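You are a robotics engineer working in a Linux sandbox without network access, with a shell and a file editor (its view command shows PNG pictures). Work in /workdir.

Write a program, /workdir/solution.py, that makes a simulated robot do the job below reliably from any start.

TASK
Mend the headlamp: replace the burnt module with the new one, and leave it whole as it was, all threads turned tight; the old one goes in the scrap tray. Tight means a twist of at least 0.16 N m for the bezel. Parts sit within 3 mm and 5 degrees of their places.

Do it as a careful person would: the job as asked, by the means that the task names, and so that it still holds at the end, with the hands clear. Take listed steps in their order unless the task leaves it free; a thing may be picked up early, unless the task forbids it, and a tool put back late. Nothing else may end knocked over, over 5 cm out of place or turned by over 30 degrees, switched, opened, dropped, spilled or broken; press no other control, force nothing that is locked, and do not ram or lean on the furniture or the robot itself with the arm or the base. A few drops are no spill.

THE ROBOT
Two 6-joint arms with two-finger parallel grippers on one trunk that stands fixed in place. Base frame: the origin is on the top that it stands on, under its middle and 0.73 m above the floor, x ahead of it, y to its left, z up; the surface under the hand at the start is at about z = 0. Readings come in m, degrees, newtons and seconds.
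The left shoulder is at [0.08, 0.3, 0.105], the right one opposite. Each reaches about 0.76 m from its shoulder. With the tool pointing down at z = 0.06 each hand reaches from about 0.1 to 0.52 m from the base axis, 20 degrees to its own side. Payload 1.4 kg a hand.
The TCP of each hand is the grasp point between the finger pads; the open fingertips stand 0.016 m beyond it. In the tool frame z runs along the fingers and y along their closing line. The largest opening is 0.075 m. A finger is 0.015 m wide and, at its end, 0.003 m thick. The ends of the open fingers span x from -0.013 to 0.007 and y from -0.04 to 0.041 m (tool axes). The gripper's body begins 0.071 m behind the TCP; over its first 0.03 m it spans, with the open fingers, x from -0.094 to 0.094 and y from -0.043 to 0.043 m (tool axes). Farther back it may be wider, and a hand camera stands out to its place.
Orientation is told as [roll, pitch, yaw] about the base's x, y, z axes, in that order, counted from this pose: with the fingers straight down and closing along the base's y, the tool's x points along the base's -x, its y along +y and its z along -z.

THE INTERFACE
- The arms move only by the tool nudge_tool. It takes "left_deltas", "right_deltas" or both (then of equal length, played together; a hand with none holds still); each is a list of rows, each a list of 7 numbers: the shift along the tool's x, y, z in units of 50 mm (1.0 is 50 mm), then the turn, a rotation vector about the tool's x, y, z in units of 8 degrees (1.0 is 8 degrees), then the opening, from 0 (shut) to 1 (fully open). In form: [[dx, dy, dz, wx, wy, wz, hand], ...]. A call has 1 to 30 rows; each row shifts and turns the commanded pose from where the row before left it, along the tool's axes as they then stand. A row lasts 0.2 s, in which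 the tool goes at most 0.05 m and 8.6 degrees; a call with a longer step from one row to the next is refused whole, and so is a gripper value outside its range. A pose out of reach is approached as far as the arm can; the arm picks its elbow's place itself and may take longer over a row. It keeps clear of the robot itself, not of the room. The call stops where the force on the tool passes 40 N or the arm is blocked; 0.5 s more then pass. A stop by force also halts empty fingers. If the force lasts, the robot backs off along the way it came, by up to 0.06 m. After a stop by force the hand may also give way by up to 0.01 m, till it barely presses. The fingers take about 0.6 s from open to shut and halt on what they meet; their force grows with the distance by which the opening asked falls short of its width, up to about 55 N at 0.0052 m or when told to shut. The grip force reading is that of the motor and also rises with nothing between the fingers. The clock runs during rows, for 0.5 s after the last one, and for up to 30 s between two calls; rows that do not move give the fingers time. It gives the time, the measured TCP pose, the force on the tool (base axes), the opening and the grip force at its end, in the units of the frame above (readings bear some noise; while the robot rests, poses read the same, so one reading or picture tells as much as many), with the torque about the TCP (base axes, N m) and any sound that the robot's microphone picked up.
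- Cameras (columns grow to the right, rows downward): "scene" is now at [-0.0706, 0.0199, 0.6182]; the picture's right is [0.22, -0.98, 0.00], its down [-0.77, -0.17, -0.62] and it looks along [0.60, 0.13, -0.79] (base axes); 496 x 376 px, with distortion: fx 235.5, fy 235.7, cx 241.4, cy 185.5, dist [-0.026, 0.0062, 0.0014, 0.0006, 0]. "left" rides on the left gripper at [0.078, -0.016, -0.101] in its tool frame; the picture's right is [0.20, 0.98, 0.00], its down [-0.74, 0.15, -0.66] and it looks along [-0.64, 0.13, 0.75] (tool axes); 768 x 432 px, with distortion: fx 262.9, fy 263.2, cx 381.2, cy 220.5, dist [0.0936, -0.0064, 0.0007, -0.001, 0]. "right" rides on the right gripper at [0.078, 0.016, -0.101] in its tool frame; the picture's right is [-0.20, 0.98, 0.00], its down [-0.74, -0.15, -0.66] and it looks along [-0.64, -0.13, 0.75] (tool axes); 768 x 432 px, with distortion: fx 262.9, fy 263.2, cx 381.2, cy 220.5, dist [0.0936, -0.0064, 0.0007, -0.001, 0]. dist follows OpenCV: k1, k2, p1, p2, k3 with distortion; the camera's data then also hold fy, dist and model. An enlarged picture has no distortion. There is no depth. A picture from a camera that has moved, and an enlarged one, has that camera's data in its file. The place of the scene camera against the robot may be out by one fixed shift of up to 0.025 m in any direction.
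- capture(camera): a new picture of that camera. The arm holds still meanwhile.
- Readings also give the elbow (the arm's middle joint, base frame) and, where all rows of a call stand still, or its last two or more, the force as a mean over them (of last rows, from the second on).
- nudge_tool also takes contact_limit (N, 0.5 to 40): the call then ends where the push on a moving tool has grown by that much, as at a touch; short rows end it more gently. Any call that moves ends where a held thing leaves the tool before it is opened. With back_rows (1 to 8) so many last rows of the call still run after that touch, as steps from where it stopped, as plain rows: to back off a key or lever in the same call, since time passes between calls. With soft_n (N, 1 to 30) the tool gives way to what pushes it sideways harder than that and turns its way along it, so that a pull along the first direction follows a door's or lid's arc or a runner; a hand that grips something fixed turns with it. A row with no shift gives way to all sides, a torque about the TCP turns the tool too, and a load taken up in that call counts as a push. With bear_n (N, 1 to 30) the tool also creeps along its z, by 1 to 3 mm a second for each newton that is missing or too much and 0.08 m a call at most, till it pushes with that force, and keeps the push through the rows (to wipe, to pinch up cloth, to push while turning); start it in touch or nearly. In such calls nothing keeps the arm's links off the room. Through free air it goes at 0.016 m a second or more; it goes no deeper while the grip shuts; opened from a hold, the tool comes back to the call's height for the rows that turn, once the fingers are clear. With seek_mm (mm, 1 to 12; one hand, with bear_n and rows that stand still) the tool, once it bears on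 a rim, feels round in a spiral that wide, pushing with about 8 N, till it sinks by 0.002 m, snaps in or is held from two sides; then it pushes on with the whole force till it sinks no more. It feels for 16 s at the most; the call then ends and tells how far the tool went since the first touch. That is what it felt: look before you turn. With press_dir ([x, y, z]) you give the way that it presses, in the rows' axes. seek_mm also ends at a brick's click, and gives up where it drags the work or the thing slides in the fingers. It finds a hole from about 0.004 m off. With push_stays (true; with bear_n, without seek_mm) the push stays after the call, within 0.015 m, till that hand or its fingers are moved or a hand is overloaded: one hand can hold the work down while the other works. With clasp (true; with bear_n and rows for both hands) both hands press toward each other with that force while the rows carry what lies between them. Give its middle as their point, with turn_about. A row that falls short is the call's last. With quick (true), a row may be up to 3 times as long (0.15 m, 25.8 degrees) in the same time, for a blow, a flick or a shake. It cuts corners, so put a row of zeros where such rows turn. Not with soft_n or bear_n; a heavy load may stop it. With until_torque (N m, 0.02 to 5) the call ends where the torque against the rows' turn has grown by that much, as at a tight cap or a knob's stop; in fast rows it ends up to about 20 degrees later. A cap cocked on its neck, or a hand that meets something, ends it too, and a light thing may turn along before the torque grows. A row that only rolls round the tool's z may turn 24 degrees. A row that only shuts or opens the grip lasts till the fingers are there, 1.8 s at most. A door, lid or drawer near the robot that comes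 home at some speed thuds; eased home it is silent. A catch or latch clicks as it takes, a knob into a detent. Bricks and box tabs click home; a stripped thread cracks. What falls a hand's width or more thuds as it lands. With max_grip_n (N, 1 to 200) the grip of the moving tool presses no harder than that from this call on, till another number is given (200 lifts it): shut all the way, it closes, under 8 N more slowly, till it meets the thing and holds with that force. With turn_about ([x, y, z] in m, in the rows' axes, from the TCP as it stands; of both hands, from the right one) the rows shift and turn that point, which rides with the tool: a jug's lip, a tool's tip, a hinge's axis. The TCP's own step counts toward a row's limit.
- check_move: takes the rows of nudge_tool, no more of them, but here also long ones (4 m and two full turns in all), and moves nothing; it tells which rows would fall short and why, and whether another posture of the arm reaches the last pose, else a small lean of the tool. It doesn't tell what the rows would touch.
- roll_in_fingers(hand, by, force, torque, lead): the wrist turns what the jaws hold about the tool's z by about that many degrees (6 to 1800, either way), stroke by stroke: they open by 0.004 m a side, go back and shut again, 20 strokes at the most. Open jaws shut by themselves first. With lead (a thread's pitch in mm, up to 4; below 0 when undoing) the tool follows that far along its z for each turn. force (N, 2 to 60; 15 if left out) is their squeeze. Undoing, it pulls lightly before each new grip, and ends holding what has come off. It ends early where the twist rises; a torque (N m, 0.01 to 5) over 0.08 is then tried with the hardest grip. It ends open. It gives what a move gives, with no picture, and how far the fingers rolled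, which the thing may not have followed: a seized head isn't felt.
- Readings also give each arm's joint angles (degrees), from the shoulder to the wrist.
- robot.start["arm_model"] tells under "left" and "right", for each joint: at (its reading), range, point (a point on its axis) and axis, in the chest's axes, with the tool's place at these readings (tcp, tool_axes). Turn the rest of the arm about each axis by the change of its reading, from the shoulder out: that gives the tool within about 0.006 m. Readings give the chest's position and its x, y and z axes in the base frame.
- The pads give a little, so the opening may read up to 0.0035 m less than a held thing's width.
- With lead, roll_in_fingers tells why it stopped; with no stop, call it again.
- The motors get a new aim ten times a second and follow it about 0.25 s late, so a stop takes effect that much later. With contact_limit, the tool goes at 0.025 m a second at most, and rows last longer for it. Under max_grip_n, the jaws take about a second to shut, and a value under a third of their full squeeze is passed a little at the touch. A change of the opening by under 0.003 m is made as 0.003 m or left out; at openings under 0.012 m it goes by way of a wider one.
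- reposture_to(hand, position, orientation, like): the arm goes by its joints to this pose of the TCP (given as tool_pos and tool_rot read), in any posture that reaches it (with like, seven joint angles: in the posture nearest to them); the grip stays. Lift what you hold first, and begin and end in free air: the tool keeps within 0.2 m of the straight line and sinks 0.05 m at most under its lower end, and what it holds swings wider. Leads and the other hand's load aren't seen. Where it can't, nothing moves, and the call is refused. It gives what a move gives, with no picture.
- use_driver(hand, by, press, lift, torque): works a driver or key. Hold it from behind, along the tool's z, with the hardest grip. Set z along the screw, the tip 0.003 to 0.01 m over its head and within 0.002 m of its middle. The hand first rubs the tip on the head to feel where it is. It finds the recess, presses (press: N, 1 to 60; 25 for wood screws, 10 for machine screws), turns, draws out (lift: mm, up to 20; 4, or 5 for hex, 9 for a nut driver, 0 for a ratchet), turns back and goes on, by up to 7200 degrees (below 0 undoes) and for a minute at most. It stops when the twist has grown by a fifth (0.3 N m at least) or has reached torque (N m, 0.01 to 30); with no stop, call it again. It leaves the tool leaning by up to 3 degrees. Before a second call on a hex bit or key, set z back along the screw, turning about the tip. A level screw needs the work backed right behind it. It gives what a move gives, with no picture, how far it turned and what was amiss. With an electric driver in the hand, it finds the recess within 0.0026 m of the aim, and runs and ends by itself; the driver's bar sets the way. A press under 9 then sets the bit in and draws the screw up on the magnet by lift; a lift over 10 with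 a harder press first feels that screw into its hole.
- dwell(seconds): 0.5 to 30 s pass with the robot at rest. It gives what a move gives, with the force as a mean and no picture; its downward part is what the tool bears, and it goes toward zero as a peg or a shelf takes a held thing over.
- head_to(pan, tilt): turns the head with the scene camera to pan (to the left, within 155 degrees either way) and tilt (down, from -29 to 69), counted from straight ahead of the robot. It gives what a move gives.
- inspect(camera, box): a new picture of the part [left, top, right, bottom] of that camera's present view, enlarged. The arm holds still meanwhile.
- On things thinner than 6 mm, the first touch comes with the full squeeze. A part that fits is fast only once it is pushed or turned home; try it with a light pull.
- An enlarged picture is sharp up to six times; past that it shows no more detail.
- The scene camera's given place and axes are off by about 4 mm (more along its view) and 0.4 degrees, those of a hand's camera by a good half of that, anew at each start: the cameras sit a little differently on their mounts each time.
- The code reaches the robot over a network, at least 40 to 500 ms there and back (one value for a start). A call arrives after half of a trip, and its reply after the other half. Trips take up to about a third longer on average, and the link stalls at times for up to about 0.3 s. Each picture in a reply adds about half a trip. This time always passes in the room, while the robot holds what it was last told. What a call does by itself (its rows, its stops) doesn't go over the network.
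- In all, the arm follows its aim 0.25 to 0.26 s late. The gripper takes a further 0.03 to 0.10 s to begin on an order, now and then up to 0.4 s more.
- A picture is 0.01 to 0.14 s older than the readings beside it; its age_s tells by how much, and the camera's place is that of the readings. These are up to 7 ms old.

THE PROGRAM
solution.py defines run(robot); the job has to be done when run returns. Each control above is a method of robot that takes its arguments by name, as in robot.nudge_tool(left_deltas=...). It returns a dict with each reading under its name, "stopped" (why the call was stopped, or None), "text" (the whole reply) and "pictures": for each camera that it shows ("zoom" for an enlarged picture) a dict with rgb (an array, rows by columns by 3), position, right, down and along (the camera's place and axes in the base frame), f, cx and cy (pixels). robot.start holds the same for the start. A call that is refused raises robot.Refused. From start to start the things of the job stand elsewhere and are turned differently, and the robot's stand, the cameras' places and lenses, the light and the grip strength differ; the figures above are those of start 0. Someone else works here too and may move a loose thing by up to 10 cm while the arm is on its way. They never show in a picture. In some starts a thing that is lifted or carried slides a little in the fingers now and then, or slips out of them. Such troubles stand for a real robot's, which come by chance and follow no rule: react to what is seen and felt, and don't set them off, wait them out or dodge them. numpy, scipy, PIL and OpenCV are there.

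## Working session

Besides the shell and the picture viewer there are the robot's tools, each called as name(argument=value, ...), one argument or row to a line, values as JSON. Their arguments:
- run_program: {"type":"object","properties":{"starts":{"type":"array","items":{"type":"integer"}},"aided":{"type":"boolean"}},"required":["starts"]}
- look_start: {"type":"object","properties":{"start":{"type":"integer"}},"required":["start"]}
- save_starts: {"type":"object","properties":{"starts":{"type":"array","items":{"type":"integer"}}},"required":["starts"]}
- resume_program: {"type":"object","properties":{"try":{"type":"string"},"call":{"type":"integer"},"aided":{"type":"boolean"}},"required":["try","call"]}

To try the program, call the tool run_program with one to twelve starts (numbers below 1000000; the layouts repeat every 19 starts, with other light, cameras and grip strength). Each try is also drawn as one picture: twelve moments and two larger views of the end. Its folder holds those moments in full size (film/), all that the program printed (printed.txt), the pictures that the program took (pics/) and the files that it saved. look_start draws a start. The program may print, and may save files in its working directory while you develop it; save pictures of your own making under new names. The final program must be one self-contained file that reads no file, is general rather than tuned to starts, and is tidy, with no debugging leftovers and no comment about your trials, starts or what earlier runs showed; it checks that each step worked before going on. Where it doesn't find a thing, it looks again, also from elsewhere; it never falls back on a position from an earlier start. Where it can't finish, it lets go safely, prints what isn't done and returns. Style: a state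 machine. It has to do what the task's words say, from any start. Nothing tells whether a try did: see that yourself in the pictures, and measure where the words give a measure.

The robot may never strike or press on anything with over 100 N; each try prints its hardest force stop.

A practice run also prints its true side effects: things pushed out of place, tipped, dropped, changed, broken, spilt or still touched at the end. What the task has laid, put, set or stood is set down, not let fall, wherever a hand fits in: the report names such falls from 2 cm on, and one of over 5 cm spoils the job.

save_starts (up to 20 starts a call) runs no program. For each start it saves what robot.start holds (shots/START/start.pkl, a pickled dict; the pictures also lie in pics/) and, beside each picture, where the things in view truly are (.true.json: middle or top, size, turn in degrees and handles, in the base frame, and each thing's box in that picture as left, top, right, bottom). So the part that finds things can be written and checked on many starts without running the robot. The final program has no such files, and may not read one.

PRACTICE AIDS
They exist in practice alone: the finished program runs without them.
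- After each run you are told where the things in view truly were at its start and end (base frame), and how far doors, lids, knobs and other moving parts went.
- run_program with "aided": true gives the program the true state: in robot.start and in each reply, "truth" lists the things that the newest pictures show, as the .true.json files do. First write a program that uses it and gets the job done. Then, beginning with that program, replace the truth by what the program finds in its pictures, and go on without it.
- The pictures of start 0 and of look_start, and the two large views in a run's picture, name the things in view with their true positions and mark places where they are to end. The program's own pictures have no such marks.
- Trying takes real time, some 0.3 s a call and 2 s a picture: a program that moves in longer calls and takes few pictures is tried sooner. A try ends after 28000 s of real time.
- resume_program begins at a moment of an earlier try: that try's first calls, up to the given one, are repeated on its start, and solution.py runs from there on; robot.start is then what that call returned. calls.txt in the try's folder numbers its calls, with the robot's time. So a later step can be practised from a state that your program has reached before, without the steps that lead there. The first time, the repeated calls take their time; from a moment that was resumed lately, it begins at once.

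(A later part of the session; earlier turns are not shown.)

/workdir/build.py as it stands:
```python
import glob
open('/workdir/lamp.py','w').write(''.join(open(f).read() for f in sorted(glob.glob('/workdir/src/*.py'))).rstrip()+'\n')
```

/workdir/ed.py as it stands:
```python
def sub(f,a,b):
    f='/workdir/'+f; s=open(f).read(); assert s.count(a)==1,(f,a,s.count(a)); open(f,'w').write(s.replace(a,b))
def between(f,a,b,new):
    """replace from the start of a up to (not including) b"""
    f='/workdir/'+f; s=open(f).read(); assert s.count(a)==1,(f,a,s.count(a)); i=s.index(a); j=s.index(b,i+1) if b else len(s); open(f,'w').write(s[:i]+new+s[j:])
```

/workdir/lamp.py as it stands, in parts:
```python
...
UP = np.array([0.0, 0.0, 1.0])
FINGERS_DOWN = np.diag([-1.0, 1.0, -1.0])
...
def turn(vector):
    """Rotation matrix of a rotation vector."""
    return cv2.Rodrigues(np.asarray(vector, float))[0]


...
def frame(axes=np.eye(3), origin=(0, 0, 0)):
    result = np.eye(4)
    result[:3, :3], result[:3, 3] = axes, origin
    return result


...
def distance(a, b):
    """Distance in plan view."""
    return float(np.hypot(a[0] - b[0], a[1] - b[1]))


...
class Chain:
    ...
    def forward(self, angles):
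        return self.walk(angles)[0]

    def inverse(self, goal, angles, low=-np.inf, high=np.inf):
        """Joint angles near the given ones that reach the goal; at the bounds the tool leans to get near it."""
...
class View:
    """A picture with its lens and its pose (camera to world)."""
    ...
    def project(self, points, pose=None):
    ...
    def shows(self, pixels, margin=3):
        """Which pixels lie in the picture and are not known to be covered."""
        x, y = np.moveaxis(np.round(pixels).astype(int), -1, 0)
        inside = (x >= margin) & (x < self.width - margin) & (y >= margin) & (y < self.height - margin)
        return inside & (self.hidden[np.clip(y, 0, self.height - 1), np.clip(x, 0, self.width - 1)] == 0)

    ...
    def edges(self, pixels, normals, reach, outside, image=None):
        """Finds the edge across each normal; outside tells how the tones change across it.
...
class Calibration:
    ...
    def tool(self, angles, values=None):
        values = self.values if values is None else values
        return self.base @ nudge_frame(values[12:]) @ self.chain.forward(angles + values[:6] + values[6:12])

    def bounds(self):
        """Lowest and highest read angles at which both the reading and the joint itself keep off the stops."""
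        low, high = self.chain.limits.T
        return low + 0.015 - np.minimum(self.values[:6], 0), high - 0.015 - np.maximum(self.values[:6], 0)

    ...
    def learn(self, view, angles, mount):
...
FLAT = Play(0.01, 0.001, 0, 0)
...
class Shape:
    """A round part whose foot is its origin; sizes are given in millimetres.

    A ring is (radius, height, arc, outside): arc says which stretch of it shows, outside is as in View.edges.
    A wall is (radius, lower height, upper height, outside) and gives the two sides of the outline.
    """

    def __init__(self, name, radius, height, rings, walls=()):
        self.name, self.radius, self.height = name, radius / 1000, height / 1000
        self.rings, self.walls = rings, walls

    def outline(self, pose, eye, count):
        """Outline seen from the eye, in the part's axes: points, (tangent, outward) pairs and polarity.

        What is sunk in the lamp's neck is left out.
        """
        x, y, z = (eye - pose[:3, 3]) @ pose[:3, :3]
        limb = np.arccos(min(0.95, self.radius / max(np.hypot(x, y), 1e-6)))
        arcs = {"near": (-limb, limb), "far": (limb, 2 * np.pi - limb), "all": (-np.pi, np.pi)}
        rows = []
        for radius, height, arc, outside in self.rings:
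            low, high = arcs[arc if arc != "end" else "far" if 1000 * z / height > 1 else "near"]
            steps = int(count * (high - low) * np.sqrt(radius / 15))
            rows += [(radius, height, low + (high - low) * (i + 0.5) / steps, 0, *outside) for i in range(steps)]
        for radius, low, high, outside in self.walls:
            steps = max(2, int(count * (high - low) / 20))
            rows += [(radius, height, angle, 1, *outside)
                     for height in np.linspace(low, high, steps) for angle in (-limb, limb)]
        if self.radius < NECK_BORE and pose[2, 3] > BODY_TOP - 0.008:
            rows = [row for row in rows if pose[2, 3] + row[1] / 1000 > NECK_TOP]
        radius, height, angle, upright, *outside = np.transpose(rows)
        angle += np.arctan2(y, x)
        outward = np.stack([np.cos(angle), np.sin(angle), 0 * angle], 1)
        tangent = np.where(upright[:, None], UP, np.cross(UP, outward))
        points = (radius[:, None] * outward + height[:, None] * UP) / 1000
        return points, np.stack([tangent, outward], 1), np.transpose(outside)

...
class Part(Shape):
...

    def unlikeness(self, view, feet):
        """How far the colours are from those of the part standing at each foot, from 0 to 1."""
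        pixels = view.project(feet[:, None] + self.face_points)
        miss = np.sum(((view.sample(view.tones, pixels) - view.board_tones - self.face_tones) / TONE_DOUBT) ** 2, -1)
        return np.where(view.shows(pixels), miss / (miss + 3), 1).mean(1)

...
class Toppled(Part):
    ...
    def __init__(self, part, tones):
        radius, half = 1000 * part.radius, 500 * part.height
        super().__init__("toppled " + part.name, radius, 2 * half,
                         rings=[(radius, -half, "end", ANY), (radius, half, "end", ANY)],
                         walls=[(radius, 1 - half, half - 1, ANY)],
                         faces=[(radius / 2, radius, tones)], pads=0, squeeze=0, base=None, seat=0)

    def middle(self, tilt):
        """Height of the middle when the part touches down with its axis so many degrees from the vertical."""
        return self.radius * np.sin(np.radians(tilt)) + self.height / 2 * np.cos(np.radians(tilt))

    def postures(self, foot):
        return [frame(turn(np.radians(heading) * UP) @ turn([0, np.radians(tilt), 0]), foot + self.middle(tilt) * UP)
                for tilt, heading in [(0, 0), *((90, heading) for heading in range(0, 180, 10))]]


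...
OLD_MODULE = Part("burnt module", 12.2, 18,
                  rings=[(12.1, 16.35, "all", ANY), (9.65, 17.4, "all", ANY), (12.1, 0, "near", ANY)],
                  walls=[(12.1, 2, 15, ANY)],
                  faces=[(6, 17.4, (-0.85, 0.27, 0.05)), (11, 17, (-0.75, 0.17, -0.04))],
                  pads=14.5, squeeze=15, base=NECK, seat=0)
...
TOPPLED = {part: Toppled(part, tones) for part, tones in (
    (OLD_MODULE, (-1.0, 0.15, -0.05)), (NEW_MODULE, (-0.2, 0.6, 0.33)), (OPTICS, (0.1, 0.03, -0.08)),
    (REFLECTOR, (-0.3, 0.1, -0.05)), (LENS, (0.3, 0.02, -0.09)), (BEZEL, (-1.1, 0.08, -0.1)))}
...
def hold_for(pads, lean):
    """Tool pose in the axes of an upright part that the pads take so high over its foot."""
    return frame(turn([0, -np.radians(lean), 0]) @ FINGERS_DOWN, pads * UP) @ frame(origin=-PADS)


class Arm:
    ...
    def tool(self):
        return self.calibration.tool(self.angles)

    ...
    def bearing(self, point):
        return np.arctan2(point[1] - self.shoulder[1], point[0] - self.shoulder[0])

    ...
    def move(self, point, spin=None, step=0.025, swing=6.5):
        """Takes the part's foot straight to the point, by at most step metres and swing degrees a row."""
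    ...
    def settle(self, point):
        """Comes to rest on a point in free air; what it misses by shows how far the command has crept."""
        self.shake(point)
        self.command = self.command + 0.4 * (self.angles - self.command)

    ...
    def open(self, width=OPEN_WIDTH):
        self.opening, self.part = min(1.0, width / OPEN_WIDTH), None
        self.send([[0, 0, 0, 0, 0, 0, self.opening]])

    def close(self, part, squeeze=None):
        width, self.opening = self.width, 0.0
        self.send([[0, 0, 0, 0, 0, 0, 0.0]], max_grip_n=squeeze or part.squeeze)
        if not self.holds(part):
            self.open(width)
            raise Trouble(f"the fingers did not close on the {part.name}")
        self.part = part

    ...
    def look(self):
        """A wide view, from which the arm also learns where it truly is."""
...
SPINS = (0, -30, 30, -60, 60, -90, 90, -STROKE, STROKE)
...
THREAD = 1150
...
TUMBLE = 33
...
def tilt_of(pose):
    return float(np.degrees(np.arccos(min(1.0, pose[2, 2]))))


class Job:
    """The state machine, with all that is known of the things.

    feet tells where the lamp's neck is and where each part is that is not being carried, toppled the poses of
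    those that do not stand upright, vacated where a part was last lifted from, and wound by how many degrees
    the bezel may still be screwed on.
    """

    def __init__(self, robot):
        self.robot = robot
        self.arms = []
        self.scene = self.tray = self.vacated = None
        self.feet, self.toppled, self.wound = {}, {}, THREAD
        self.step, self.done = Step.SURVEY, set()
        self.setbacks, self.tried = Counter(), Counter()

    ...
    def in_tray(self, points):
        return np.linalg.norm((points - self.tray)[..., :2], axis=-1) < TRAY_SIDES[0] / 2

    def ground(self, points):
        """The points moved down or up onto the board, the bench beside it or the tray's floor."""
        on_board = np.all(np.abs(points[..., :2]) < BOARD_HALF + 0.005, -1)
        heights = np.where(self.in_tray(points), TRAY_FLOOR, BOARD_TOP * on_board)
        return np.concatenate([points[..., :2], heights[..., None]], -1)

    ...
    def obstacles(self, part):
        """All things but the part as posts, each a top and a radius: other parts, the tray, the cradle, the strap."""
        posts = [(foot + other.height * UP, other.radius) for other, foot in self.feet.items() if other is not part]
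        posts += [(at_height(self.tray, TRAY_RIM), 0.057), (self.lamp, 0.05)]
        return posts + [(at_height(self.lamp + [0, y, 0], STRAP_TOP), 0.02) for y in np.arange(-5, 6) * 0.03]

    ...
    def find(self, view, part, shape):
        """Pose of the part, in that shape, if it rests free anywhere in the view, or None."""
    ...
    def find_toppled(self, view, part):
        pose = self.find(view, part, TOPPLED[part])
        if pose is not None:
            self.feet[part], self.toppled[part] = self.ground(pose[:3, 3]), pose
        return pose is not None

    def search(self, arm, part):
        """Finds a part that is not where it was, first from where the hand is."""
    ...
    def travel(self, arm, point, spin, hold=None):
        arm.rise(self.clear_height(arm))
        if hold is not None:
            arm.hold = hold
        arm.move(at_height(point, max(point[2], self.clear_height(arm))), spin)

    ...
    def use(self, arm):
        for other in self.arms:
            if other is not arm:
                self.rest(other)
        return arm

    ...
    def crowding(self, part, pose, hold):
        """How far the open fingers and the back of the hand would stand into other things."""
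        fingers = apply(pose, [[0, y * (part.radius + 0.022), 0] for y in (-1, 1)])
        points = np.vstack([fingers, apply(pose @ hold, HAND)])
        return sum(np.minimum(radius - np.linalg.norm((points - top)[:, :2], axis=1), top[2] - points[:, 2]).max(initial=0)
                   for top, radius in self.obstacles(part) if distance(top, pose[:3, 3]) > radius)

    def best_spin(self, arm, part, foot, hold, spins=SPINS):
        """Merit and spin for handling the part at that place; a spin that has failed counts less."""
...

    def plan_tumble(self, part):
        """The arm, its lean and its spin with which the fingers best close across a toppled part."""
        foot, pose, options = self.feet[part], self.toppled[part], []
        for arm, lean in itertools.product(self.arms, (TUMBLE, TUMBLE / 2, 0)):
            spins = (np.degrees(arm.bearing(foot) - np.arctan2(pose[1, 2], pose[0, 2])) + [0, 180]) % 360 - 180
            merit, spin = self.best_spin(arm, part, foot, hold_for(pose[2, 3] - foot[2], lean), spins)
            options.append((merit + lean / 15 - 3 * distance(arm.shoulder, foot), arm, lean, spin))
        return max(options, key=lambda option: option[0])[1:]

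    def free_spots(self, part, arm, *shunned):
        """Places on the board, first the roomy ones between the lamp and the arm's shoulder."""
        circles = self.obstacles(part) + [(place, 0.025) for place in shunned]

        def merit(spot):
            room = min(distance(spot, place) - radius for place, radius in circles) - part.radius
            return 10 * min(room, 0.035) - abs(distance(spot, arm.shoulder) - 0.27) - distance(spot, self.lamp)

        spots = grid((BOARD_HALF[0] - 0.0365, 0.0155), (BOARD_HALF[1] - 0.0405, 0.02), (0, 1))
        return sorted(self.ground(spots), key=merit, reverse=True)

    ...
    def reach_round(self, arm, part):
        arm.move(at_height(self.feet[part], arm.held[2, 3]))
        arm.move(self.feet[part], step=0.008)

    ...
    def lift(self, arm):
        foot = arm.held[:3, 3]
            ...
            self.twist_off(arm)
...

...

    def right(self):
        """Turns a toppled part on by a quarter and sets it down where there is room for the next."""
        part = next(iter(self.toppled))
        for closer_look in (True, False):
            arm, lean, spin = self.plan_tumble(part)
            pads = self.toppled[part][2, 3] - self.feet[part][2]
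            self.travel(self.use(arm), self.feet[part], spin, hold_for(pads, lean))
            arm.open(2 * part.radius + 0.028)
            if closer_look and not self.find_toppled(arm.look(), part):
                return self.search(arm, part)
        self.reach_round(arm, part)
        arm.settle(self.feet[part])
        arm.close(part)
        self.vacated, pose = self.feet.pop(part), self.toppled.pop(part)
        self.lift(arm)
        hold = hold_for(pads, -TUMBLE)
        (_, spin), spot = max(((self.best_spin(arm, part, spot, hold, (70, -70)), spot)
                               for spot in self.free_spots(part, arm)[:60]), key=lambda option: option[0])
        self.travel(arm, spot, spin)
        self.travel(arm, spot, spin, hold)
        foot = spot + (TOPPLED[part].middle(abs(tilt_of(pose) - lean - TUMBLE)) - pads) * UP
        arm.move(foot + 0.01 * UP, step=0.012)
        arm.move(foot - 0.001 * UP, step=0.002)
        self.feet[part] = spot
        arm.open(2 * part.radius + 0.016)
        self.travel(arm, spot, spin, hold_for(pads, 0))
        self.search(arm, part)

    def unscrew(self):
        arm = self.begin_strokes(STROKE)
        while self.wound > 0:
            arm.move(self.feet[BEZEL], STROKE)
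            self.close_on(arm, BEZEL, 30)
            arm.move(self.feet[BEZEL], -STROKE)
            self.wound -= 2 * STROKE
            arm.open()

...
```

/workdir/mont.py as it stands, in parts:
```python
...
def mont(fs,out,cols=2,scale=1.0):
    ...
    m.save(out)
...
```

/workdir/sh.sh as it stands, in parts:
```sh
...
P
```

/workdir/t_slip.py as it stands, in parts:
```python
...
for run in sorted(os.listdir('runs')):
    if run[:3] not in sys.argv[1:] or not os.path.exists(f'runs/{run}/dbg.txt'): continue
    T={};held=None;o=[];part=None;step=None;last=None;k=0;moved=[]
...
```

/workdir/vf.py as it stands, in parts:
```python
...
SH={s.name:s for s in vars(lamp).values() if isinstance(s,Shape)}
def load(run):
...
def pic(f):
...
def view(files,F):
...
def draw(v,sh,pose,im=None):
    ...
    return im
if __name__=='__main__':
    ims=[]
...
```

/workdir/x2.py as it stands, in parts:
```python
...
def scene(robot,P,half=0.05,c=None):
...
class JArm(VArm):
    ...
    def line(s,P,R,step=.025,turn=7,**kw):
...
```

View /workdir/pics/m.png

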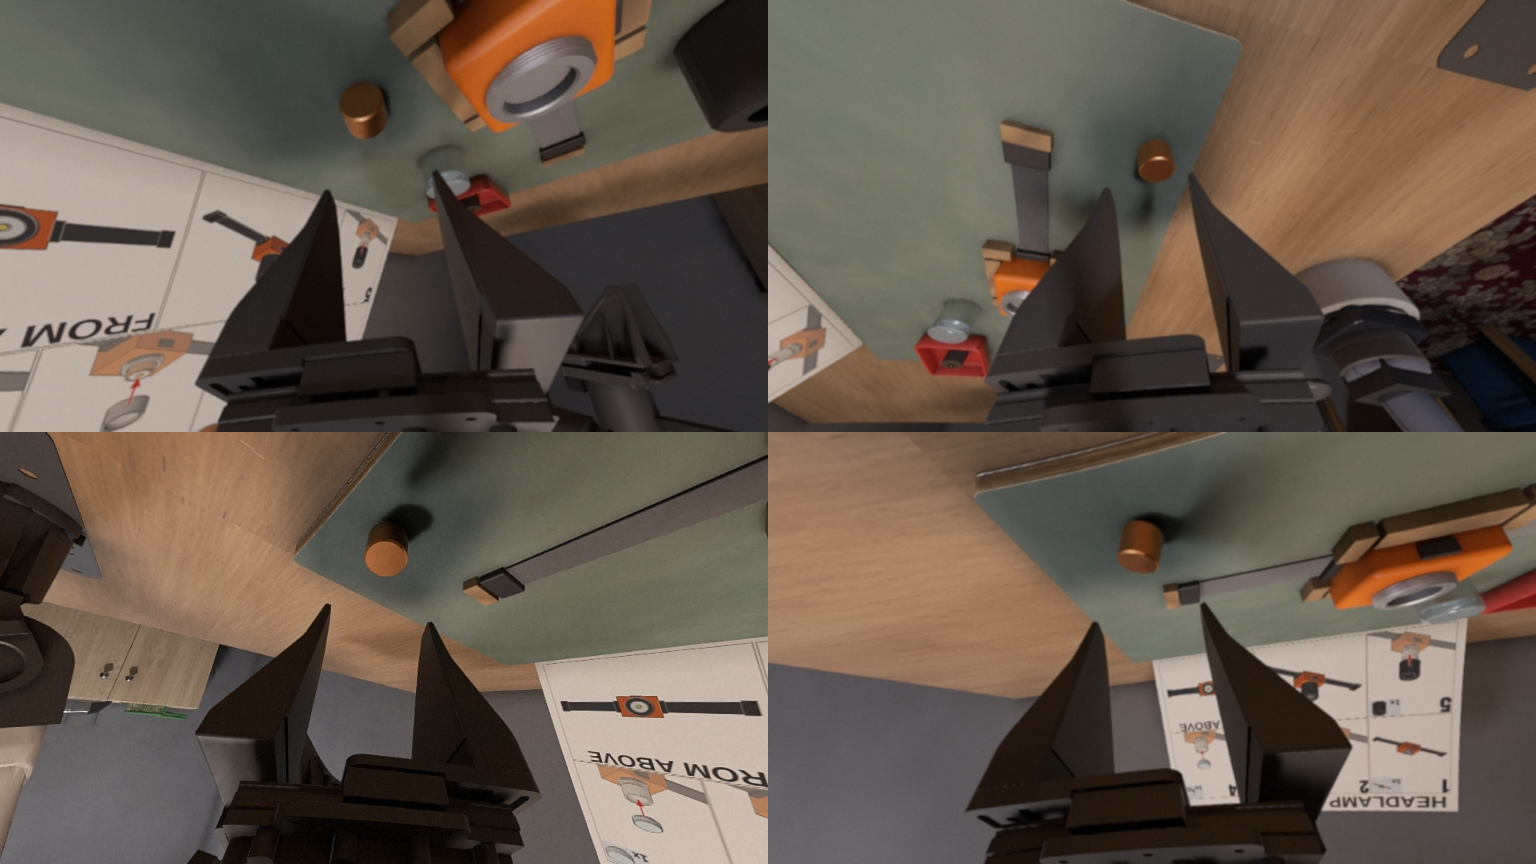

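```bash
cd /workdir && ./sh.sh 034_start227 196 | grep -v nospot | cut -c1-190 | head -120
```

```text
[197 286s] find new module 197 None
[198 291s] move l foot [309.8 384.2 147.7] tilt 0.6 spin 0 err [-0.3 1.0 -2.3] F [-2.5, -0.7, -2.0] tw 0.0 w 0.04
[199 291s] find new module 199 None
[200 294s] move l foot [270.3 124.5 168.3] tilt 0.1 spin 0 err [-0.6 -3.0 -1.7] F [-1.8, 1.2, -2.1] tw 0.01 w 0.04
[201 294s] find new module 201 None
[202 297s] move l foot [270.0 125.8 168.2] tilt 0.3 spin 60 err [-0.9 -1.6 -1.8] F [1.5, -1.6, -0.1] tw 0.01 w 0.04
[203 297s] find new module 203 None
[204 302s] move l foot [269.3 127.5 168.5] tilt 0.2 spin -60 err [-1.7 0.1 -1.5] F [0.9, -2.3, 0.9] tw 0.0 w 0.04
[205 302s] find new module 205 None
[206 305s] move l foot [309.9 384.0 149.4] tilt 0.7 spin 0 err [-0.2 0.8 -0.6] F [-2.1, -0.6, -2.4] tw 0.03 w 0.04
[207 308s] move r foot [ 233.6 -108.5 166.1] tilt 0.3 spin 0 err [-2.8 -2.0 -3.9] F [-1.6, -3.1, -2.1] tw 0.0 w 0.075
[208 308s] find new module 208 None
[209 311s] move r foot [ 236.2 -105.4 167.2] tilt 0.1 spin 60 err [-0.2 1.0 -2.8] F [1.5, 1.0, 2.2] tw 0.03 w 0.075
[210 311s] find new module 210 None
[211 316s] move r foot [ 236.9 -105.6 167.7] tilt 0.3 spin -60 err [ 0.5 0.8 -2.3] F [1.2, 1.4, 0.2] tw -0.05 w 0.075
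[212 316s] find new module 212 None
[212 316s] find toppled new module 197 (array([395.5, 27.5, 24.2]), array([0.5, 0.9, 0.0]))
[212 316s] !!!! TROUBLE the new module has toppled
[212 316s] ===== RECOVER
[212 316s] ===== RIGHT
[212 316s] PLAN new module right tumble 33 -14.084047092393092
[213 319s] move r foot [390.6 27.2 64.4] tilt 0.1 spin -14 err [-4.9 -0.3 -0.5] F [0.1, 0.2, 0.9] tw 0.02 w 0.075
[214 320s] open r foot [390.2 27.0 63.3] tilt 0.2 spin -14 err [-5.2 -0.5 -1.7] F [-0.9, -0.4, 1.5] tw 0.03 w 0.0521 0.0
[215 320s] find toppled new module 215 (array([395.5, 26.5, 24.2]), array([0.5, 0.9, 0.0]))
[215 320s] PLAN new module right tumble 33 -14.169711968577701
[216 321s] move r foot [387.3 26.0 61.1] tilt 0.5 spin -14 err [-2.5 -0.3 -3.8] F [1.7, 1.3, -0.2] tw -0.02 w 0.0521
[217 322s] move r foot [390.1 23.2 60.7] tilt 0.5 spin -14 err [-5.2 -3.1 -4.2] F [-3.8, -2.1, -1.3] tw -0.04 w 0.0521
[218 323s] open r foot [390.7 23.2 61.0] tilt 0.5 spin -14 err [-4.7 -3.1 -3.9] F [-1.9, -1.1, -0.7] tw -0.01 w 0.0521 0.0
[219 324s] move r foot [391.3 25.2 58.1] tilt 0.4 spin -14 err [-4.1 -1.1 -2.9] F [0.7, 0.3, 2.4] tw 0.01 w 0.0521
[220 326s] move r foot [392.1 25.5 8.2] tilt 0.4 spin -14 err [-3.2 -0.9 -3.8] F [0.7, 0.8, 1.2] tw 0.03 w 0.0521
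[221 328s] shake r foot [393.2 25.1 6.9] tilt 0.6 spin -14 err [-2.2 -1.2 -5.1] F [-0.4, -0.2, 0.2] tw -0.02 w 0.0521
[222 331s] TRUTH new module [395.0 29.0 7.0] tilt 90 yaw 150.0
[222 331s] close r foot [392.7 25.3 7.0] tilt 0.6 spin -14 err [-2.6 -1.0 -5.0] F [-0.7, -0.8, -0.4] tw -0.02 w 0.023 16.3
[223 333s] TRUTH new module [392.0 26.0 69.0] tilt 90 yaw 150.0
[223 333s] move r foot [390.7 22.9 69.0] tilt 0.7 spin -14 err [-1.9 -2.2 -4.7] F [-0.5, 0.4, -1.8] tw -0.03 w 0.023
[224 335s] TRUTH new module [391.0 25.0 71.0] tilt 90 yaw 150.0
[224 335s] move r foot [389.6 21.3 70.8] tilt 0.2 spin -14 err [-1.0 -1.6 -3.0] F [3.9, 2.9, 0.7] tw -0.01 w 0.023
[225 337s] TRUTH new module [ 241.0 -128.0 75.0] tilt 90 yaw -154.0
[225 337s] move r foot [ 240.8 -131.2 73.2] tilt 0.3 spin -70 err [-0.2 -1.1 -0.6] F [0.4, 1.6, -1.3] tw -0.02 w 0.023
[226 340s] TRUTH new module [ 239.0 -125.0 60.0] tilt 151 yaw -125.0
[226 340s] move r foot [ 239.5 -130.7 70.9] tilt 0.2 spin -70 err [-1.4 -0.7 -2.9] F [-0.7, -2.1, -0.2] tw 0.02 w 0.023
[227 341s] TRUTH new module [ 239.0 -124.0 9.0] tilt 151 yaw -124.0
[227 341s] move r foot [ 239.5 -130.5 19.4] tilt 0.3 spin -70 err [-1.4 -0.5 -3.5] F [0.4, 0.4, 0.9] tw 0.05 w 0.023
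[228 343s] TRUTH new module [ 240.0 -126.0 7.0] tilt 152 yaw -124.0
[228 343s] move r foot [ 240.5 -132.5 16.9] tilt 0.6 spin -70 err [-0.6 -2.3 4.8] F [-0.2, 0.5, 4.5] tw 0.01 w 0.023
[229 344s] TRUTH new module [ 235.0 -117.0 8.0] tilt 162 yaw -122.0
[229 344s] open r foot [ 240.7 -131.5 12.1] tilt 0.4 spin -70 err [-0.5 -1.4 0.0] F [0.6, 1.2, 0.3] tw 0.03 w 0.0398 0.0
[230 346s] move r foot [ 241.0 -131.4 63.7] tilt 0.2 spin -70 err [ 0.2 0.1 -1.3] F [-0.7, -1.0, -1.6] tw 0.03 w 0.0398
[231 348s] move r foot [ 241.3 -129.2 64.3] tilt 0.4 spin -70 err [ 0.1 0.8 -1.3] F [1.7, 3.6, 0.9] tw -0.02 w 0.0398
[232 348s] find new module 232 None
[233 353s] move r foot [ 309.5 -396.9 145.6] tilt 0.2 spin 0 err [-1.9 -0.1 -4.4] F [-3.0, 0.7, -3.0] tw -0.01 w 0.0398
[234 353s] find new module 234 None
[235 356s] move l foot [270.2 126.4 168.0] tilt 0.5 spin 0 err [-0.8 -1.1 -2.0] F [-2.1, 2.6, -1.6] tw -0.03 w 0.04
[236 356s] find new module 236 None
[237 359s] move l foot [270.4 127.1 168.5] tilt 0.3 spin 60 err [-0.6 -0.4 -1.5] F [1.7, -1.9, 2.4] tw 0.01 w 0.04
[238 359s] find new module 238 None
[239 364s] move l foot [270.1 125.4 170.6] tilt 0.2 spin -60 err [-0.9 -2.0 0.6] F [2.0, -2.0, 0.4] tw -0.02 w 0.04
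[240 364s] find new module 240 None
[241 367s] move l foot [307.9 382.8 148.1] tilt 0.4 spin 0 err [-2.3 -0.3 -1.9] F [-2.0, -1.0, -0.8] tw 0.03 w 0.04
[242 371s] move r foot [ 234.5 -108.8 168.5] tilt 0.5 spin 0 err [-1.9 -2.3 -1.5] F [-1.2, -3.5, -2.9] tw 0.05 w 0.0398
[243 371s] find new module 243 None
[244 374s] move r foot [ 233.9 -107.5 167.2] tilt 0.1 spin 60 err [-2.4 -1.1 -2.8] F [0.1, 1.3, 1.1] tw 0.02 w 0.0398
[245 374s] find new module 245 None
[246 379s] move r foot [ 236.3 -107.2 168.9] tilt 0.4 spin -60 err [-0.1 -0.8 -1.1] F [2.0, 0.5, 1.7] tw -0.04 w 0.0398
[247 379s] find new module 247 None
[247 379s] find toppled new module 232 (array([ 234.5, -119.5, 24.2]), array([-0.5, 0.9, 0.0]))
[247 379s] !!!! TROUBLE the new module has toppled
[247 379s] ===== RECOVER
[247 379s] ===== RIGHT
[247 379s] PLAN new module left tumble 33 -8.27893622290108
[248 385s] move r foot [ 311.2 -398.3 146.8] tilt 0.3 spin 0 err [-0.2 -1.4 -3.2] F [-1.2, 1.0, -1.0] tw 0.03 w 0.0398
[249 389s] move l foot [ 232.6 -119.4 60.7] tilt 0.3 spin -8 err [-1.8 0.1 -4.2] F [-1.4, 2.7, -1.2] tw -0.05 w 0.04
[250 390s] open l foot [ 232.5 -119.8 60.9] tilt 0.2 spin -8 err [-1.9 -0.4 -4.0] F [-0.8, 1.5, -0.8] tw 0.01 w 0.0521 0.1
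[251 390s] find toppled new module 251 (array([ 237.5, -124.5, 21.0]), array([0.0, 0.0, 1.0]))
[251 390s] PLAN new module right tumble 33 47.71274693449891
[252 391s] move l foot [ 234.1 -117.7 59.4] tilt 0.5 spin -8 err [-0.3 0.1 -5.5] F [2.1, -2.7, 1.3] tw -0.03 w 0.0521
[253 396s] move l foot [310.0 384.3 148.3] tilt 0.5 spin 0 err [-0.1 1.2 -1.7] F [-4.1, -1.7, -2.7] tw 0.01 w 0.0521
[254 399s] move r foot [ 235.2 -123.4 66.2] tilt 0.4 spin 48 err [-2.2 1.0 -1.9] F [0.1, -1.0, 1.1] tw 0.03 w 0.0398
[255 400s] open r foot [ 235.0 -123.6 64.4] tilt 0.2 spin 48 err [-2.4 0.8 -3.7] F [0.9, 1.0, 0.7] tw -0.01 w 0.0518 0.0
[256 401s] move r foot [ 235.2 -125.3 59.4] tilt 0.2 spin 48 err [-2.2 -0.8 -5.0] F [0.5, 0.9, 1.2] tw -0.03 w 0.0518
[257 403s] move r foot [ 236.2 -125.1 9.2] tilt 0.1 spin 48 err [-1.3 -0.6 -2.8] F [-3.3, -0.8, 5.6] tw -0.11 w 0.0518
[258 406s] shake r foot [ 236.9 -124.0 9.7] tilt 0.2 spin 48 err [-0.6 0.5 -2.3] F [-0.4, -0.3, -0.4] tw -0.03 w 0.0518
[259 408s] TRUTH new module [ 233.0 -123.0 8.0] tilt 162 yaw -123.0
[259 408s] close r foot [ 237.0 -124.2 9.7] tilt 0.2 spin 48 err [-0.5 0.3 -2.3] F [-0.7, 0.2, -0.1] tw 0.01 w 0.023 14.7
[260 411s] TRUTH new module [ 232.0 -124.0 71.0] tilt 162 yaw -123.0
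[260 411s] move r foot [ 236.6 -124.5 72.6] tilt 0.2 spin 48 err [-0.5 -0.3 -1.2] F [0.3, 0.1, -1.9] tw -0.03 w 0.023
[261 416s] TRUTH new module [ 244.0 -114.0 70.0] tilt 163 yaw -4.0
[261 416s] move r foot [ 240.8 -111.4 70.4] tilt 0.5 spin -70 err [-0.2 -1.2 -3.4] F [-2.8, -1.6, -2.5] tw -0.03 w 0.023
[262 416s] TRUTH new module [ 242.0 -116.0 71.0] tilt 163 yaw -4.0
[262 416s] move r foot [ 239.4 -113.2 71.5] tilt 0.4 spin -70 err [-1.4 -1.7 -2.2] F [3.2, 0.8, 0.3] tw 0.01 w 0.023
[263 419s] TRUTH new module [ 239.0 -106.0 63.0] tilt 132 yaw 4.0
[263 419s] move r foot [ 239.9 -109.6 70.8] tilt 0.5 spin -70 err [-0.9 0.4 -2.9] F [-0.4, -2.7, -0.7] tw 0.0 w 0.023
[264 421s] TRUTH new module [ 238.0 -108.0 18.0] tilt 132 yaw 4.0
[264 421s] move r foot [ 239.0 -112.1 25.1] tilt 0.5 spin -70 err [-1.8 -2.1 -2.7] F [-0.4, -0.2, 1.6] tw -0.05 w 0.023
[265 422s] TRUTH new module [ 238.0 -107.0 7.0] tilt 132 yaw 4.0
[265 422s] move r foot [ 238.4 -111.3 14.1] tilt 0.5 spin -70 err [-2.3 -1.3 -2.7] F [-0.1, 0.5, 1.8] tw -0.03 w 0.023
[266 423s] TRUTH new module [ 245.0 -120.0 8.0] tilt 162 yaw -4.0
[266 423s] open r foot [ 238.9 -112.1 14.3] tilt 0.4 spin -70 err [-1.9 -2.0 -2.5] F [-0.2, 1.3, 2.2] tw -0.03 w 0.0398 0.0
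[267 425s] move r foot [ 237.5 -113.1 65.9] tilt 0.2 spin -70 err [-1.3 -1.1 -2.2] F [0.1, -0.4, -1.0] tw 0.0 w 0.0398
[268 427s] move r foot [ 239.6 -110.5 68.1] tilt 0.3 spin -70 err [-1.5 -0.5 -0.7] F [1.7, 0.7, 1.1] tw -0.03 w 0.0398
[269 427s] find new module 269 None
[270 433s] move r foot [ 308.8 -396.5 147.1] tilt 0.4 spin 0 err [-2.6 0.4 -2.9] F [-3.8, 0.9, -2.2] tw 0.02 w 0.0398
[271 433s] find new module 271 None
[272 436s] move l foot [268.7 126.4 168.5] tilt 0.4 spin 0 err [-2.3 -1.1 -1.5] F [-2.9, 3.0, -1.7] tw 0.03 w 0.0521
[273 436s] find new module 273 None
[274 439s] move l foot [269.6 127.5 170.0] tilt 0.1 spin 60 err [-1.3 0.0 0.0] F [1.1, 0.4, 1.9] tw 0.03 w 0.0521
[275 439s] find new module 275 None
[276 444s] move l foot [271.3 124.5 170.1] tilt 0.1 spin -60 err [ 0.3 -2.9 0.1] F [2.2, -2.1, 1.2] tw -0.04 w 0.0521
[277 444s] find new module 277 None
[278 447s] move l foot [310.0 382.1 149.0] tilt 0.4 spin 0 err [-0.2 -1.0 -1.0] F [-2.9, -1.5, -1.3] tw 0.04 w 0.0521
[279 450s] move r foot [ 234.5 -106.5 167.4] tilt 0.3 spin 0 err [-1.9 -0.0 -2.6] F [-2.3, -3.4, -2.5] tw 0.0 w 0.0398
[280 450s] find new module 280 None
[281 454s] move r foot [ 233.2 -106.0 167.2] tilt 0.2 spin 60 err [-3.2 0.4 -2.8] F [2.2, 1.6, 2.6] tw 0.06 w 0.0398
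[282 454s] find new module 282 None
[283 458s] move r foot [ 234.1 -106.9 168.2] tilt 0.2 spin -60 err [-2.3 -0.5 -1.8] F [2.9, 3.4, 2.0] tw -0.04 w 0.0398
[284 458s] find new module 284 None
[284 458s] find toppled new module 269 (array([ 244.5, -117.5, 21.0]), array([0.0, 0.0, 1.0]))
[284 458s] !!!! TROUBLE the new module has toppled
[284 458s] ===== RECOVER
[284 458s] ===== RIGHT
```

```bash
cd /workdir && cat ed.py && cat > /tmp/e1.py <<'E'
from ed import *
P='src/40_parts.py'; J='src/60_job.py'
sub(P,'''        arcs = {"near": (-limb, limb), "far": (limb, 2 * np.pi - limb), "all": (-np.pi, np.pi)}
        rows = []
        for radius, height, arc, outside in self.rings:
            low, high = arcs[arc if arc != "end" else "far" if 1000 * z / height > 1 else "near"]
            steps = int(count * (high - low) * np.sqrt(radius / 15))
            rows += [(radius, height, low + (high - low) * (i + 0.5) / steps, 0, *outside) for i in range(steps)]
''','''        rows = []
        for radius, height, arc, outside in self.rings:
            half = np.pi if arc == "all" or arc == "end" and 1000 * z / height > 1 else limb
            steps = int(count * 2 * half * np.sqrt(radius / 15))
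            rows += [(radius, height, half * ((2 * i + 1) / steps - 1), 0, *outside) for i in range(steps)]
''')
sub(P,'''    A ring is (radius, height, arc, outside): arc says which stretch of it shows, outside is as in View.edges.
    A wall is''','''    A ring is (radius, height, arc, outside): arc says whether all of it shows, its near side, or as much as does
    of a cylinder's end; outside is as in View.edges.
    A wall is''')
sub(P,'''    def unlikeness(self, view, feet):
        """How far the colours are from those of the part standing at each foot, from 0 to 1."""
        pixels = view.project(feet[:, None] + self.face_points)
''','''    def unlikeness(self, view, feet, axes=np.eye(3)):
        """How far the colours are from those of the part with its foot at each of these places, from 0 to 1."""
        pixels = view.project(feet[:, None] + self.face_points @ axes.T)
''')
sub(P,'''                         faces=[(radius / 2, radius, tones)], pads=0, squeeze=0, base=None, seat=0)
''','''                         faces=[(radius / 2, radius, tones)], pads=0, squeeze=0, base=None, seat=0)
        self.part = part
''')
sub(P,'''self.height / 2 * np.cos(np.radians(tilt))

    def postures(self, foot):
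        return [frame(turn(np.radians(heading) * UP) @ turn([0, np.radians(tilt), 0]), foot + self.middle(tilt) * UP)
                for tilt, heading in [(0, 0), *((90, heading) for heading in range(0, 180, 10))]]
''','''self.height / 2 * abs(np.cos(np.radians(tilt)))

    def postures(self, foot):
        """On its head, on the rim and dome of its head, and on its side with either end for the top."""
        return [frame(turn(np.radians(heading) * UP) @ turn([0, np.radians(tilt), 0]), foot + self.middle(tilt) * UP)
                for tilt, headings in ((180, [0]), (162, range(0, 360, 45)), (90, range(0, 180, 10)))
                for heading in headings]

    def top_way(self, view, pose):
        """Which way the top of the part on its side points, going by the colours of the end that shows."""
        axes = pose[:3, :3] if (view.pose - pose)[:3, 3] @ pose[:3, 2] > 0 else pose[:3, :3] @ FINGERS_DOWN
        foot = pose[:3, 3] - self.height / 2 * axes[:, 2]
        return axes[:, 2] if self.part.unlikeness(view, foot[None], axes) < 0.6 else -axes[:, 2]
''')
sub(J,'''    those that do not stand upright, vacated where a part was last lifted from, and wound by how many degrees
    the bezel may still be screwed on.''','''    those that do not stand upright, tops which way their tops were last turned, vacated where a part was last
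    lifted from, and wound by how many degrees the bezel may still be screwed on.''')
sub(J,'self.feet, self.toppled, self.wound = {}, {}, THREAD','self.feet, self.toppled, self.tops, self.wound = {}, {}, {}, THREAD')
sub(J,'''        pose = self.find(view, part, TOPPLED[part])
        if pose is not None:
            self.feet[part], self.toppled[part] = self.ground(pose[:3, 3]), pose
        return pose is not None
''','''        """Notes the part if it is seen on its side or on its head; the burnt module may stay so in the tray."""
        pose = self.find(view, part, TOPPLED[part])
        if pose is None:
            return False
        if tilt_of(pose) < 135 and pose[:3, 2] @ self.tops.get(part, TOPPLED[part].top_way(view, pose)) < 0:
            pose = pose @ frame(FINGERS_DOWN)
        self.feet[part] = self.ground(pose[:3, 3])
        if part is not OLD_MODULE or not self.in_tray(self.feet[part]):
            self.toppled[part] = pose
        return True
''')
sub(J,'''        return sum(np.minimum(radius - np.linalg.norm((points - top)[:, :2], axis=1), top[2] - points[:, 2]).max(initial=0)
                   for top, radius in self.obstacles(part) if distance(top, pose[:3, 3]) > radius)
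''','''        depths = [np.minimum(radius - np.linalg.norm((points - top)[:, :2], axis=1), top[2] - points[:, 2])
                  for top, radius in self.obstacles(part) if distance(top, pose[:3, 3]) > radius]
        return sum(depth.max(initial=0) for depth in depths)
''')
between(J,'    def plan_tumble(self, part):','    def free_spots(','''    def plan_tumble(self, part):
        """The arm, its spin, and its leans before and after, with which it best turns a toppled part's top upward."""
        foot, pose, options = self.feet[part], self.toppled[part], []
        for arm, way, lean in itertools.product(self.arms, (1, -1), (TUMBLE, TUMBLE / 2, 0)):
            across = (np.degrees(arm.bearing(foot) - np.arctan2(way * pose[1, 2], way * pose[0, 2]))) % 360 - 180
            hold = hold_for(pose[2, 3] - foot[2], way * lean)
            merit, spin = self.best_spin(arm, part, foot, hold, SPINS if tilt_of(pose) > 175 else [across])
            options.append((merit + lean / 15 - 3 * distance(arm.shoulder, foot), arm, spin, way * lean, -way * TUMBLE))
        return max(options, key=lambda option: option[0])[1:]

''')
between(J,'    def right(self):','    def unscrew(self):','''    def right(self):
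        """Turns a toppled part on by about a quarter and sets it down where there is room for the next."""
        part = next(iter(self.toppled))
        arm, spin, *_ = self.plan_tumble(part)
        self.travel(self.use(arm), self.feet[part], spin, hold_for(part.radius, 0))
        if not self.find_toppled(arm.look(), part):
            return self.search(arm, part)
        arm, spin, before, after = self.plan_tumble(part)
        pose = self.toppled[part]
        pads = pose[2, 3] - self.feet[part][2]
        self.travel(self.use(arm), self.feet[part], spin, hold_for(pads, before))
        arm.open(2 * part.radius + 0.028)
        self.reach_round(arm, part)
        arm.look()
        arm.settle(self.feet[part])
        arm.close(part)
        top = pose[:3, 2] @ arm.tool[:3, :3]
        self.vacated = self.feet.pop(part)
        del self.toppled[part]
        self.lift(arm)
        hold = hold_for(pads, after)
        (_, spin), spot = max(((self.best_spin(arm, part, spot, hold, (70, -70)), spot)
                               for spot in self.free_spots(part, arm)[:60]), key=lambda option: option[0])
        self.travel(arm, spot, spin)
        self.travel(arm, spot, spin, hold)
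        foot = spot + (TOPPLED[part].middle(tilt_of(pose) - abs(after - before)) - pads) * UP
        arm.move(foot + 0.01 * UP, step=0.012)
        arm.move(foot - 0.001 * UP, step=0.002)
        self.feet[part], self.tops[part] = spot, arm.tool[:3, :3] @ top
        arm.open(2 * part.radius + 0.016)
        self.travel(arm, spot, spin, hold_for(pads, 0))
        self.search(arm, part)

''')
sub(J,'np.arccos(min(1.0, pose[2, 2]))','np.arccos(np.clip(pose[2, 2], -1, 1))')
E
python3 /tmp/e1.py 2>&1 | tail -3; PYTHONPATH=. python3 /tmp/e1.py && python3 build.py && awk 'length>120' lamp.py; cat t_snap.py
```

```text
def sub(f,a,b):
    f='/workdir/'+f; s=open(f).read(); assert s.count(a)==1,(f,a,s.count(a)); open(f,'w').write(s.replace(a,b))
def between(f,a,b,new):
    """replace from the start of a up to (not including) b"""
    f='/workdir/'+f; s=open(f).read(); assert s.count(a)==1,(f,a,s.count(a)); i=s.index(a); j=s.index(b,i+1) if b else len(s); open(f,'w').write(s[:i]+new+s[j:])
import pickle,sys,numpy as np,lamp
from lamp import *
np.set_printoptions(suppress=True,linewidth=200,precision=1,floatmode='fixed')
SHAPES={s.name:s for s in vars(lamp).values() if isinstance(s,Shape)}
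def load(path):
    class Up(pickle.Unpickler):
        def persistent_load(s,p): return None if p=='robot' else SHAPES[p]
    return Up(open('/workdir/runs/'+path,'rb')).load()Traceback (most recent call last):
  File "/tmp/e1.py", line 3, in <module>
    sub(P,'''        arcs = {"near": (-limb, limb), "far": (limb, 2 * np.pi - limb), "all": (-np.pi, np.pi)}
    ~~~^^^^^^^^^^^^^^^^^^^^^^^^^^^^^^^^^^^^^^^^^^^^^^^^^^^^^^^^^^^^^^^^^^^^^^^^^^^^^^^^^^^^^^^^^^^^^^^^^^^^^
            rows = []
            ^^^^^^^^^
    ...<8 lines>...
                rows += [(radius, height, half * ((2 * i + 1) / steps - 1), 0, *outside) for i in range(steps)]
                ^^^^^^^^^^^^^^^^^^^^^^^^^^^^^^^^^^^^^^^^^^^^^^^^^^^^^^^^^^^^^^^^^^^^^^^^^^^^^^^^^^^^^^^^^^^^^^^
    ''')
    ^^^^
  File "/workdir/ed.py", line 2, in sub
    f='/workdir/'+f; s=open(f).read(); assert s.count(a)==1,(f,a,s.count(a)); open(f,'w').write(s.replace(a,b))
                                              ^^^^^^^^^^^^^
AssertionError: ('/workdir/src/40_parts.py', '        arcs = {"near": (-limb, limb), "far": (limb, 2 * np.pi - limb), "all": (-np.pi, np.pi)}\n        rows = []\n        for radius, height, arc, outside in self.rings:\n            low, high = arcs[arc if arc != "end" else "far" if 1000 * z / height > 1 else "near"]\n            steps = int(count * (high - low) * np.sqrt(radius / 15))\n            rows += [(radius, height, low + (high - low) * (i + 0.5) / steps, 0, *outside) for i in range(steps)]\n', 0)
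```

```bash
cd /workdir && python3 build.py && awk 'length>120' lamp.py; ls runs/034_start227/ | head -30; cat > t_top.py <<'E'
"""python3 t_top.py RUN STATE PARTNAME n1 n2.. : offline toppled search in these pictures"""
from vf import *
import t_snap,time,re
def placed(job,files,n):
    p=pic(files[n]); v=View(p); side=os.path.basename(files[n]).split('_')[1].split('.')[0]
    if side not in('left','right'): v.pose=job.scene.pose; return v
    a=[a for a in job.arms if a.side==side][0]; goal=v.told@np.linalg.inv(a.told_mount)
    seeds=[np.r_[a.chain.home[:5],s]+np.r_[b,0,0,0,0,0] for s in(-1.5,0,1.5) for b in(-1,0,1)]
    low,high=a.calibration.bounds()
    a.angles=min((a.chain.inverse(goal,s,low-.05,high+.05) for s in seeds),key=lambda q:np.abs(a.chain.forward(q)-goal).sum())
    a.width=.052; a.calibration.learn(v,a.angles,a.mount); return a.placed(p)
def truth(run,name,n):
    last=None
    for l in open(f'runs/{run}/dbg.txt'):
        if 'TRUTH '+name in l and l[0]=='[' and int(l[1:].split()[0])<=n: last=l.split(name)[1].strip()
    return last
if __name__=='__main__':
    run,state,name,*ns=sys.argv[1:]
    job,G=t_snap.load(state); job.toppled={}; job.tops={}; files=load(run); part=SH[name]; ims=[]
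    for n in map(int,ns):
        v=placed(job,files,n); t=time.time(); job.toppled={}
        up=job.find(v,part,part); ok=job.find_toppled(v,part); p=job.toppled.get(part)
        print(n,'up',None if up is None else (up[:3,3]+G['Bc'])*1000,'| top',None if p is None else ((p[:3,3]+G['Bc'])*1000,p[:3,2]*100,round(float(TOPPLED[part].spot(v,p,0.001,FLAT)[0][1]),2)),'%.1fs'%(time.time()-t),'| true',truth(run,name,n))
        if p is not None:
            im=draw(v,TOPPLED[part],p); c=v.project(p[:3,3]).astype(int); cv2.line(im,tuple(c),tuple(v.project(p[:3,3]+p[:3,2]*.02).astype(int)),(0,255,255),1)
            im=np.pad(im,((90,90),(90,90),(0,0)))[c[1]:c[1]+180,c[0]:c[0]+180]; ims.append(cv2.resize(im,None,fx=2,fy=2,interpolation=cv2.INTER_CUBIC))
    if ims: mont(ims,'pics/m.png',4)
E
python3 t_top.py 034_start227 032_start227/state_196_FIT_NEW.pkl "new module" 197 199 201 208 215 232 234 236 243 251 269 273 280 287
```

```text
calls.txt
dbg.txt
film
film.png
fits.pkl
pics
printed.txt
shakes.pkl
solution.py
state_212_RECOVER.pkl
state_212_RIGHT.pkl
state_247_RECOVER.pkl
state_247_RIGHT.pkl
state_284_RECOVER.pkl
state_284_RIGHT.pkl
state_295_RECOVER.pkl
state_296_RIGHT.pkl
state_307_RECOVER.pkl
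state_313_RIGHT.pkl
197 up None | top (array([395.5,  26.5,  24.2]), array([50.0, 86.6,  0.0]), 0.76) 0.5s | true [396.0  28.0   8.0] tilt 90 yaw 150.0
199 up None | top (array([393.5,  26.5,  24.3]), array([ 30.9,   0.0, -95.1]), 0.86) 0.4s | true [396.0  28.0   8.0] tilt 90 yaw 150.0
201 up None | top (array([391.5,  30.5,  24.3]), array([ 30.9,   0.0, -95.1]), 0.8) 0.4s | true [396.0  28.0   8.0] tilt 90 yaw 150.0
208 up None | top (array([392.5,  24.5,  24.3]), array([ 21.9,  21.9, -95.1]), 0.8) 0.4s | true [396.0  28.0   8.0] tilt 90 yaw 150.0
215 up None | top (array([395.5,  27.5,  24.2]), array([50.0, 86.6,  0.0]), 0.81) 0.4s | true [396.0  28.0   8.0] tilt 90 yaw 150.0
232 up None | top (array([ 236.5, -119.5,   24.3]), array([  0.0,  30.9, -95.1]), 0.83) 0.5s | true [ 235.0 -117.0    8.0] tilt 162 yaw -122.0
234 up None | top (array([344.5,  84.5,  24.2]), array([50.0, 86.6,  0.0]), 0.58) 0.4s | true [ 235.0 -117.0    8.0] tilt 162 yaw -122.0
236 up None | top (array([ 234.5, -109.5,   24.3]), array([ 21.9,  21.9, -95.1]), 0.66) 0.4s | true [ 235.0 -117.0    8.0] tilt 162 yaw -122.0
243 up None | top (array([ 235.5, -117.5,   24.3]), array([ 21.9, -21.9, -95.1]), 0.86) 0.4s | true [ 235.0 -117.0    8.0] tilt 162 yaw -122.0
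251 up None | top (array([ 235.5, -122.5,   24.3]), array([ 21.9, -21.9, -95.1]), 0.84) 0.4s | true [ 235.0 -117.0    8.0] tilt 162 yaw -122.0
269 up None | top (array([ 245.5, -119.5,   24.3]), array([  0.0,  30.9, -95.1]), 0.9) 0.5s | true [ 245.0 -120.0    8.0] tilt 162 yaw -4.0
273 up None | top (array([ 242.5, -114.5,   24.3]), array([ -0.0, -30.9, -95.1]), 0.81) 0.4s | true [ 245.0 -120.0    8.0] tilt 162 yaw -4.0
280 up None | top (array([ 245.5, -120.5,   24.3]), array([  0.0,  30.9, -95.1]), 0.86) 0.4s | true [ 245.0 -120.0    8.0] tilt 162 yaw -4.0
287 up None | top (array([ 244.5, -121.5,   24.3]), array([  0.0,  30.9, -95.1]), 0.78) 0.4s | true [ 245.0 -120.0    8.0] tilt 162 yaw -4.0
```

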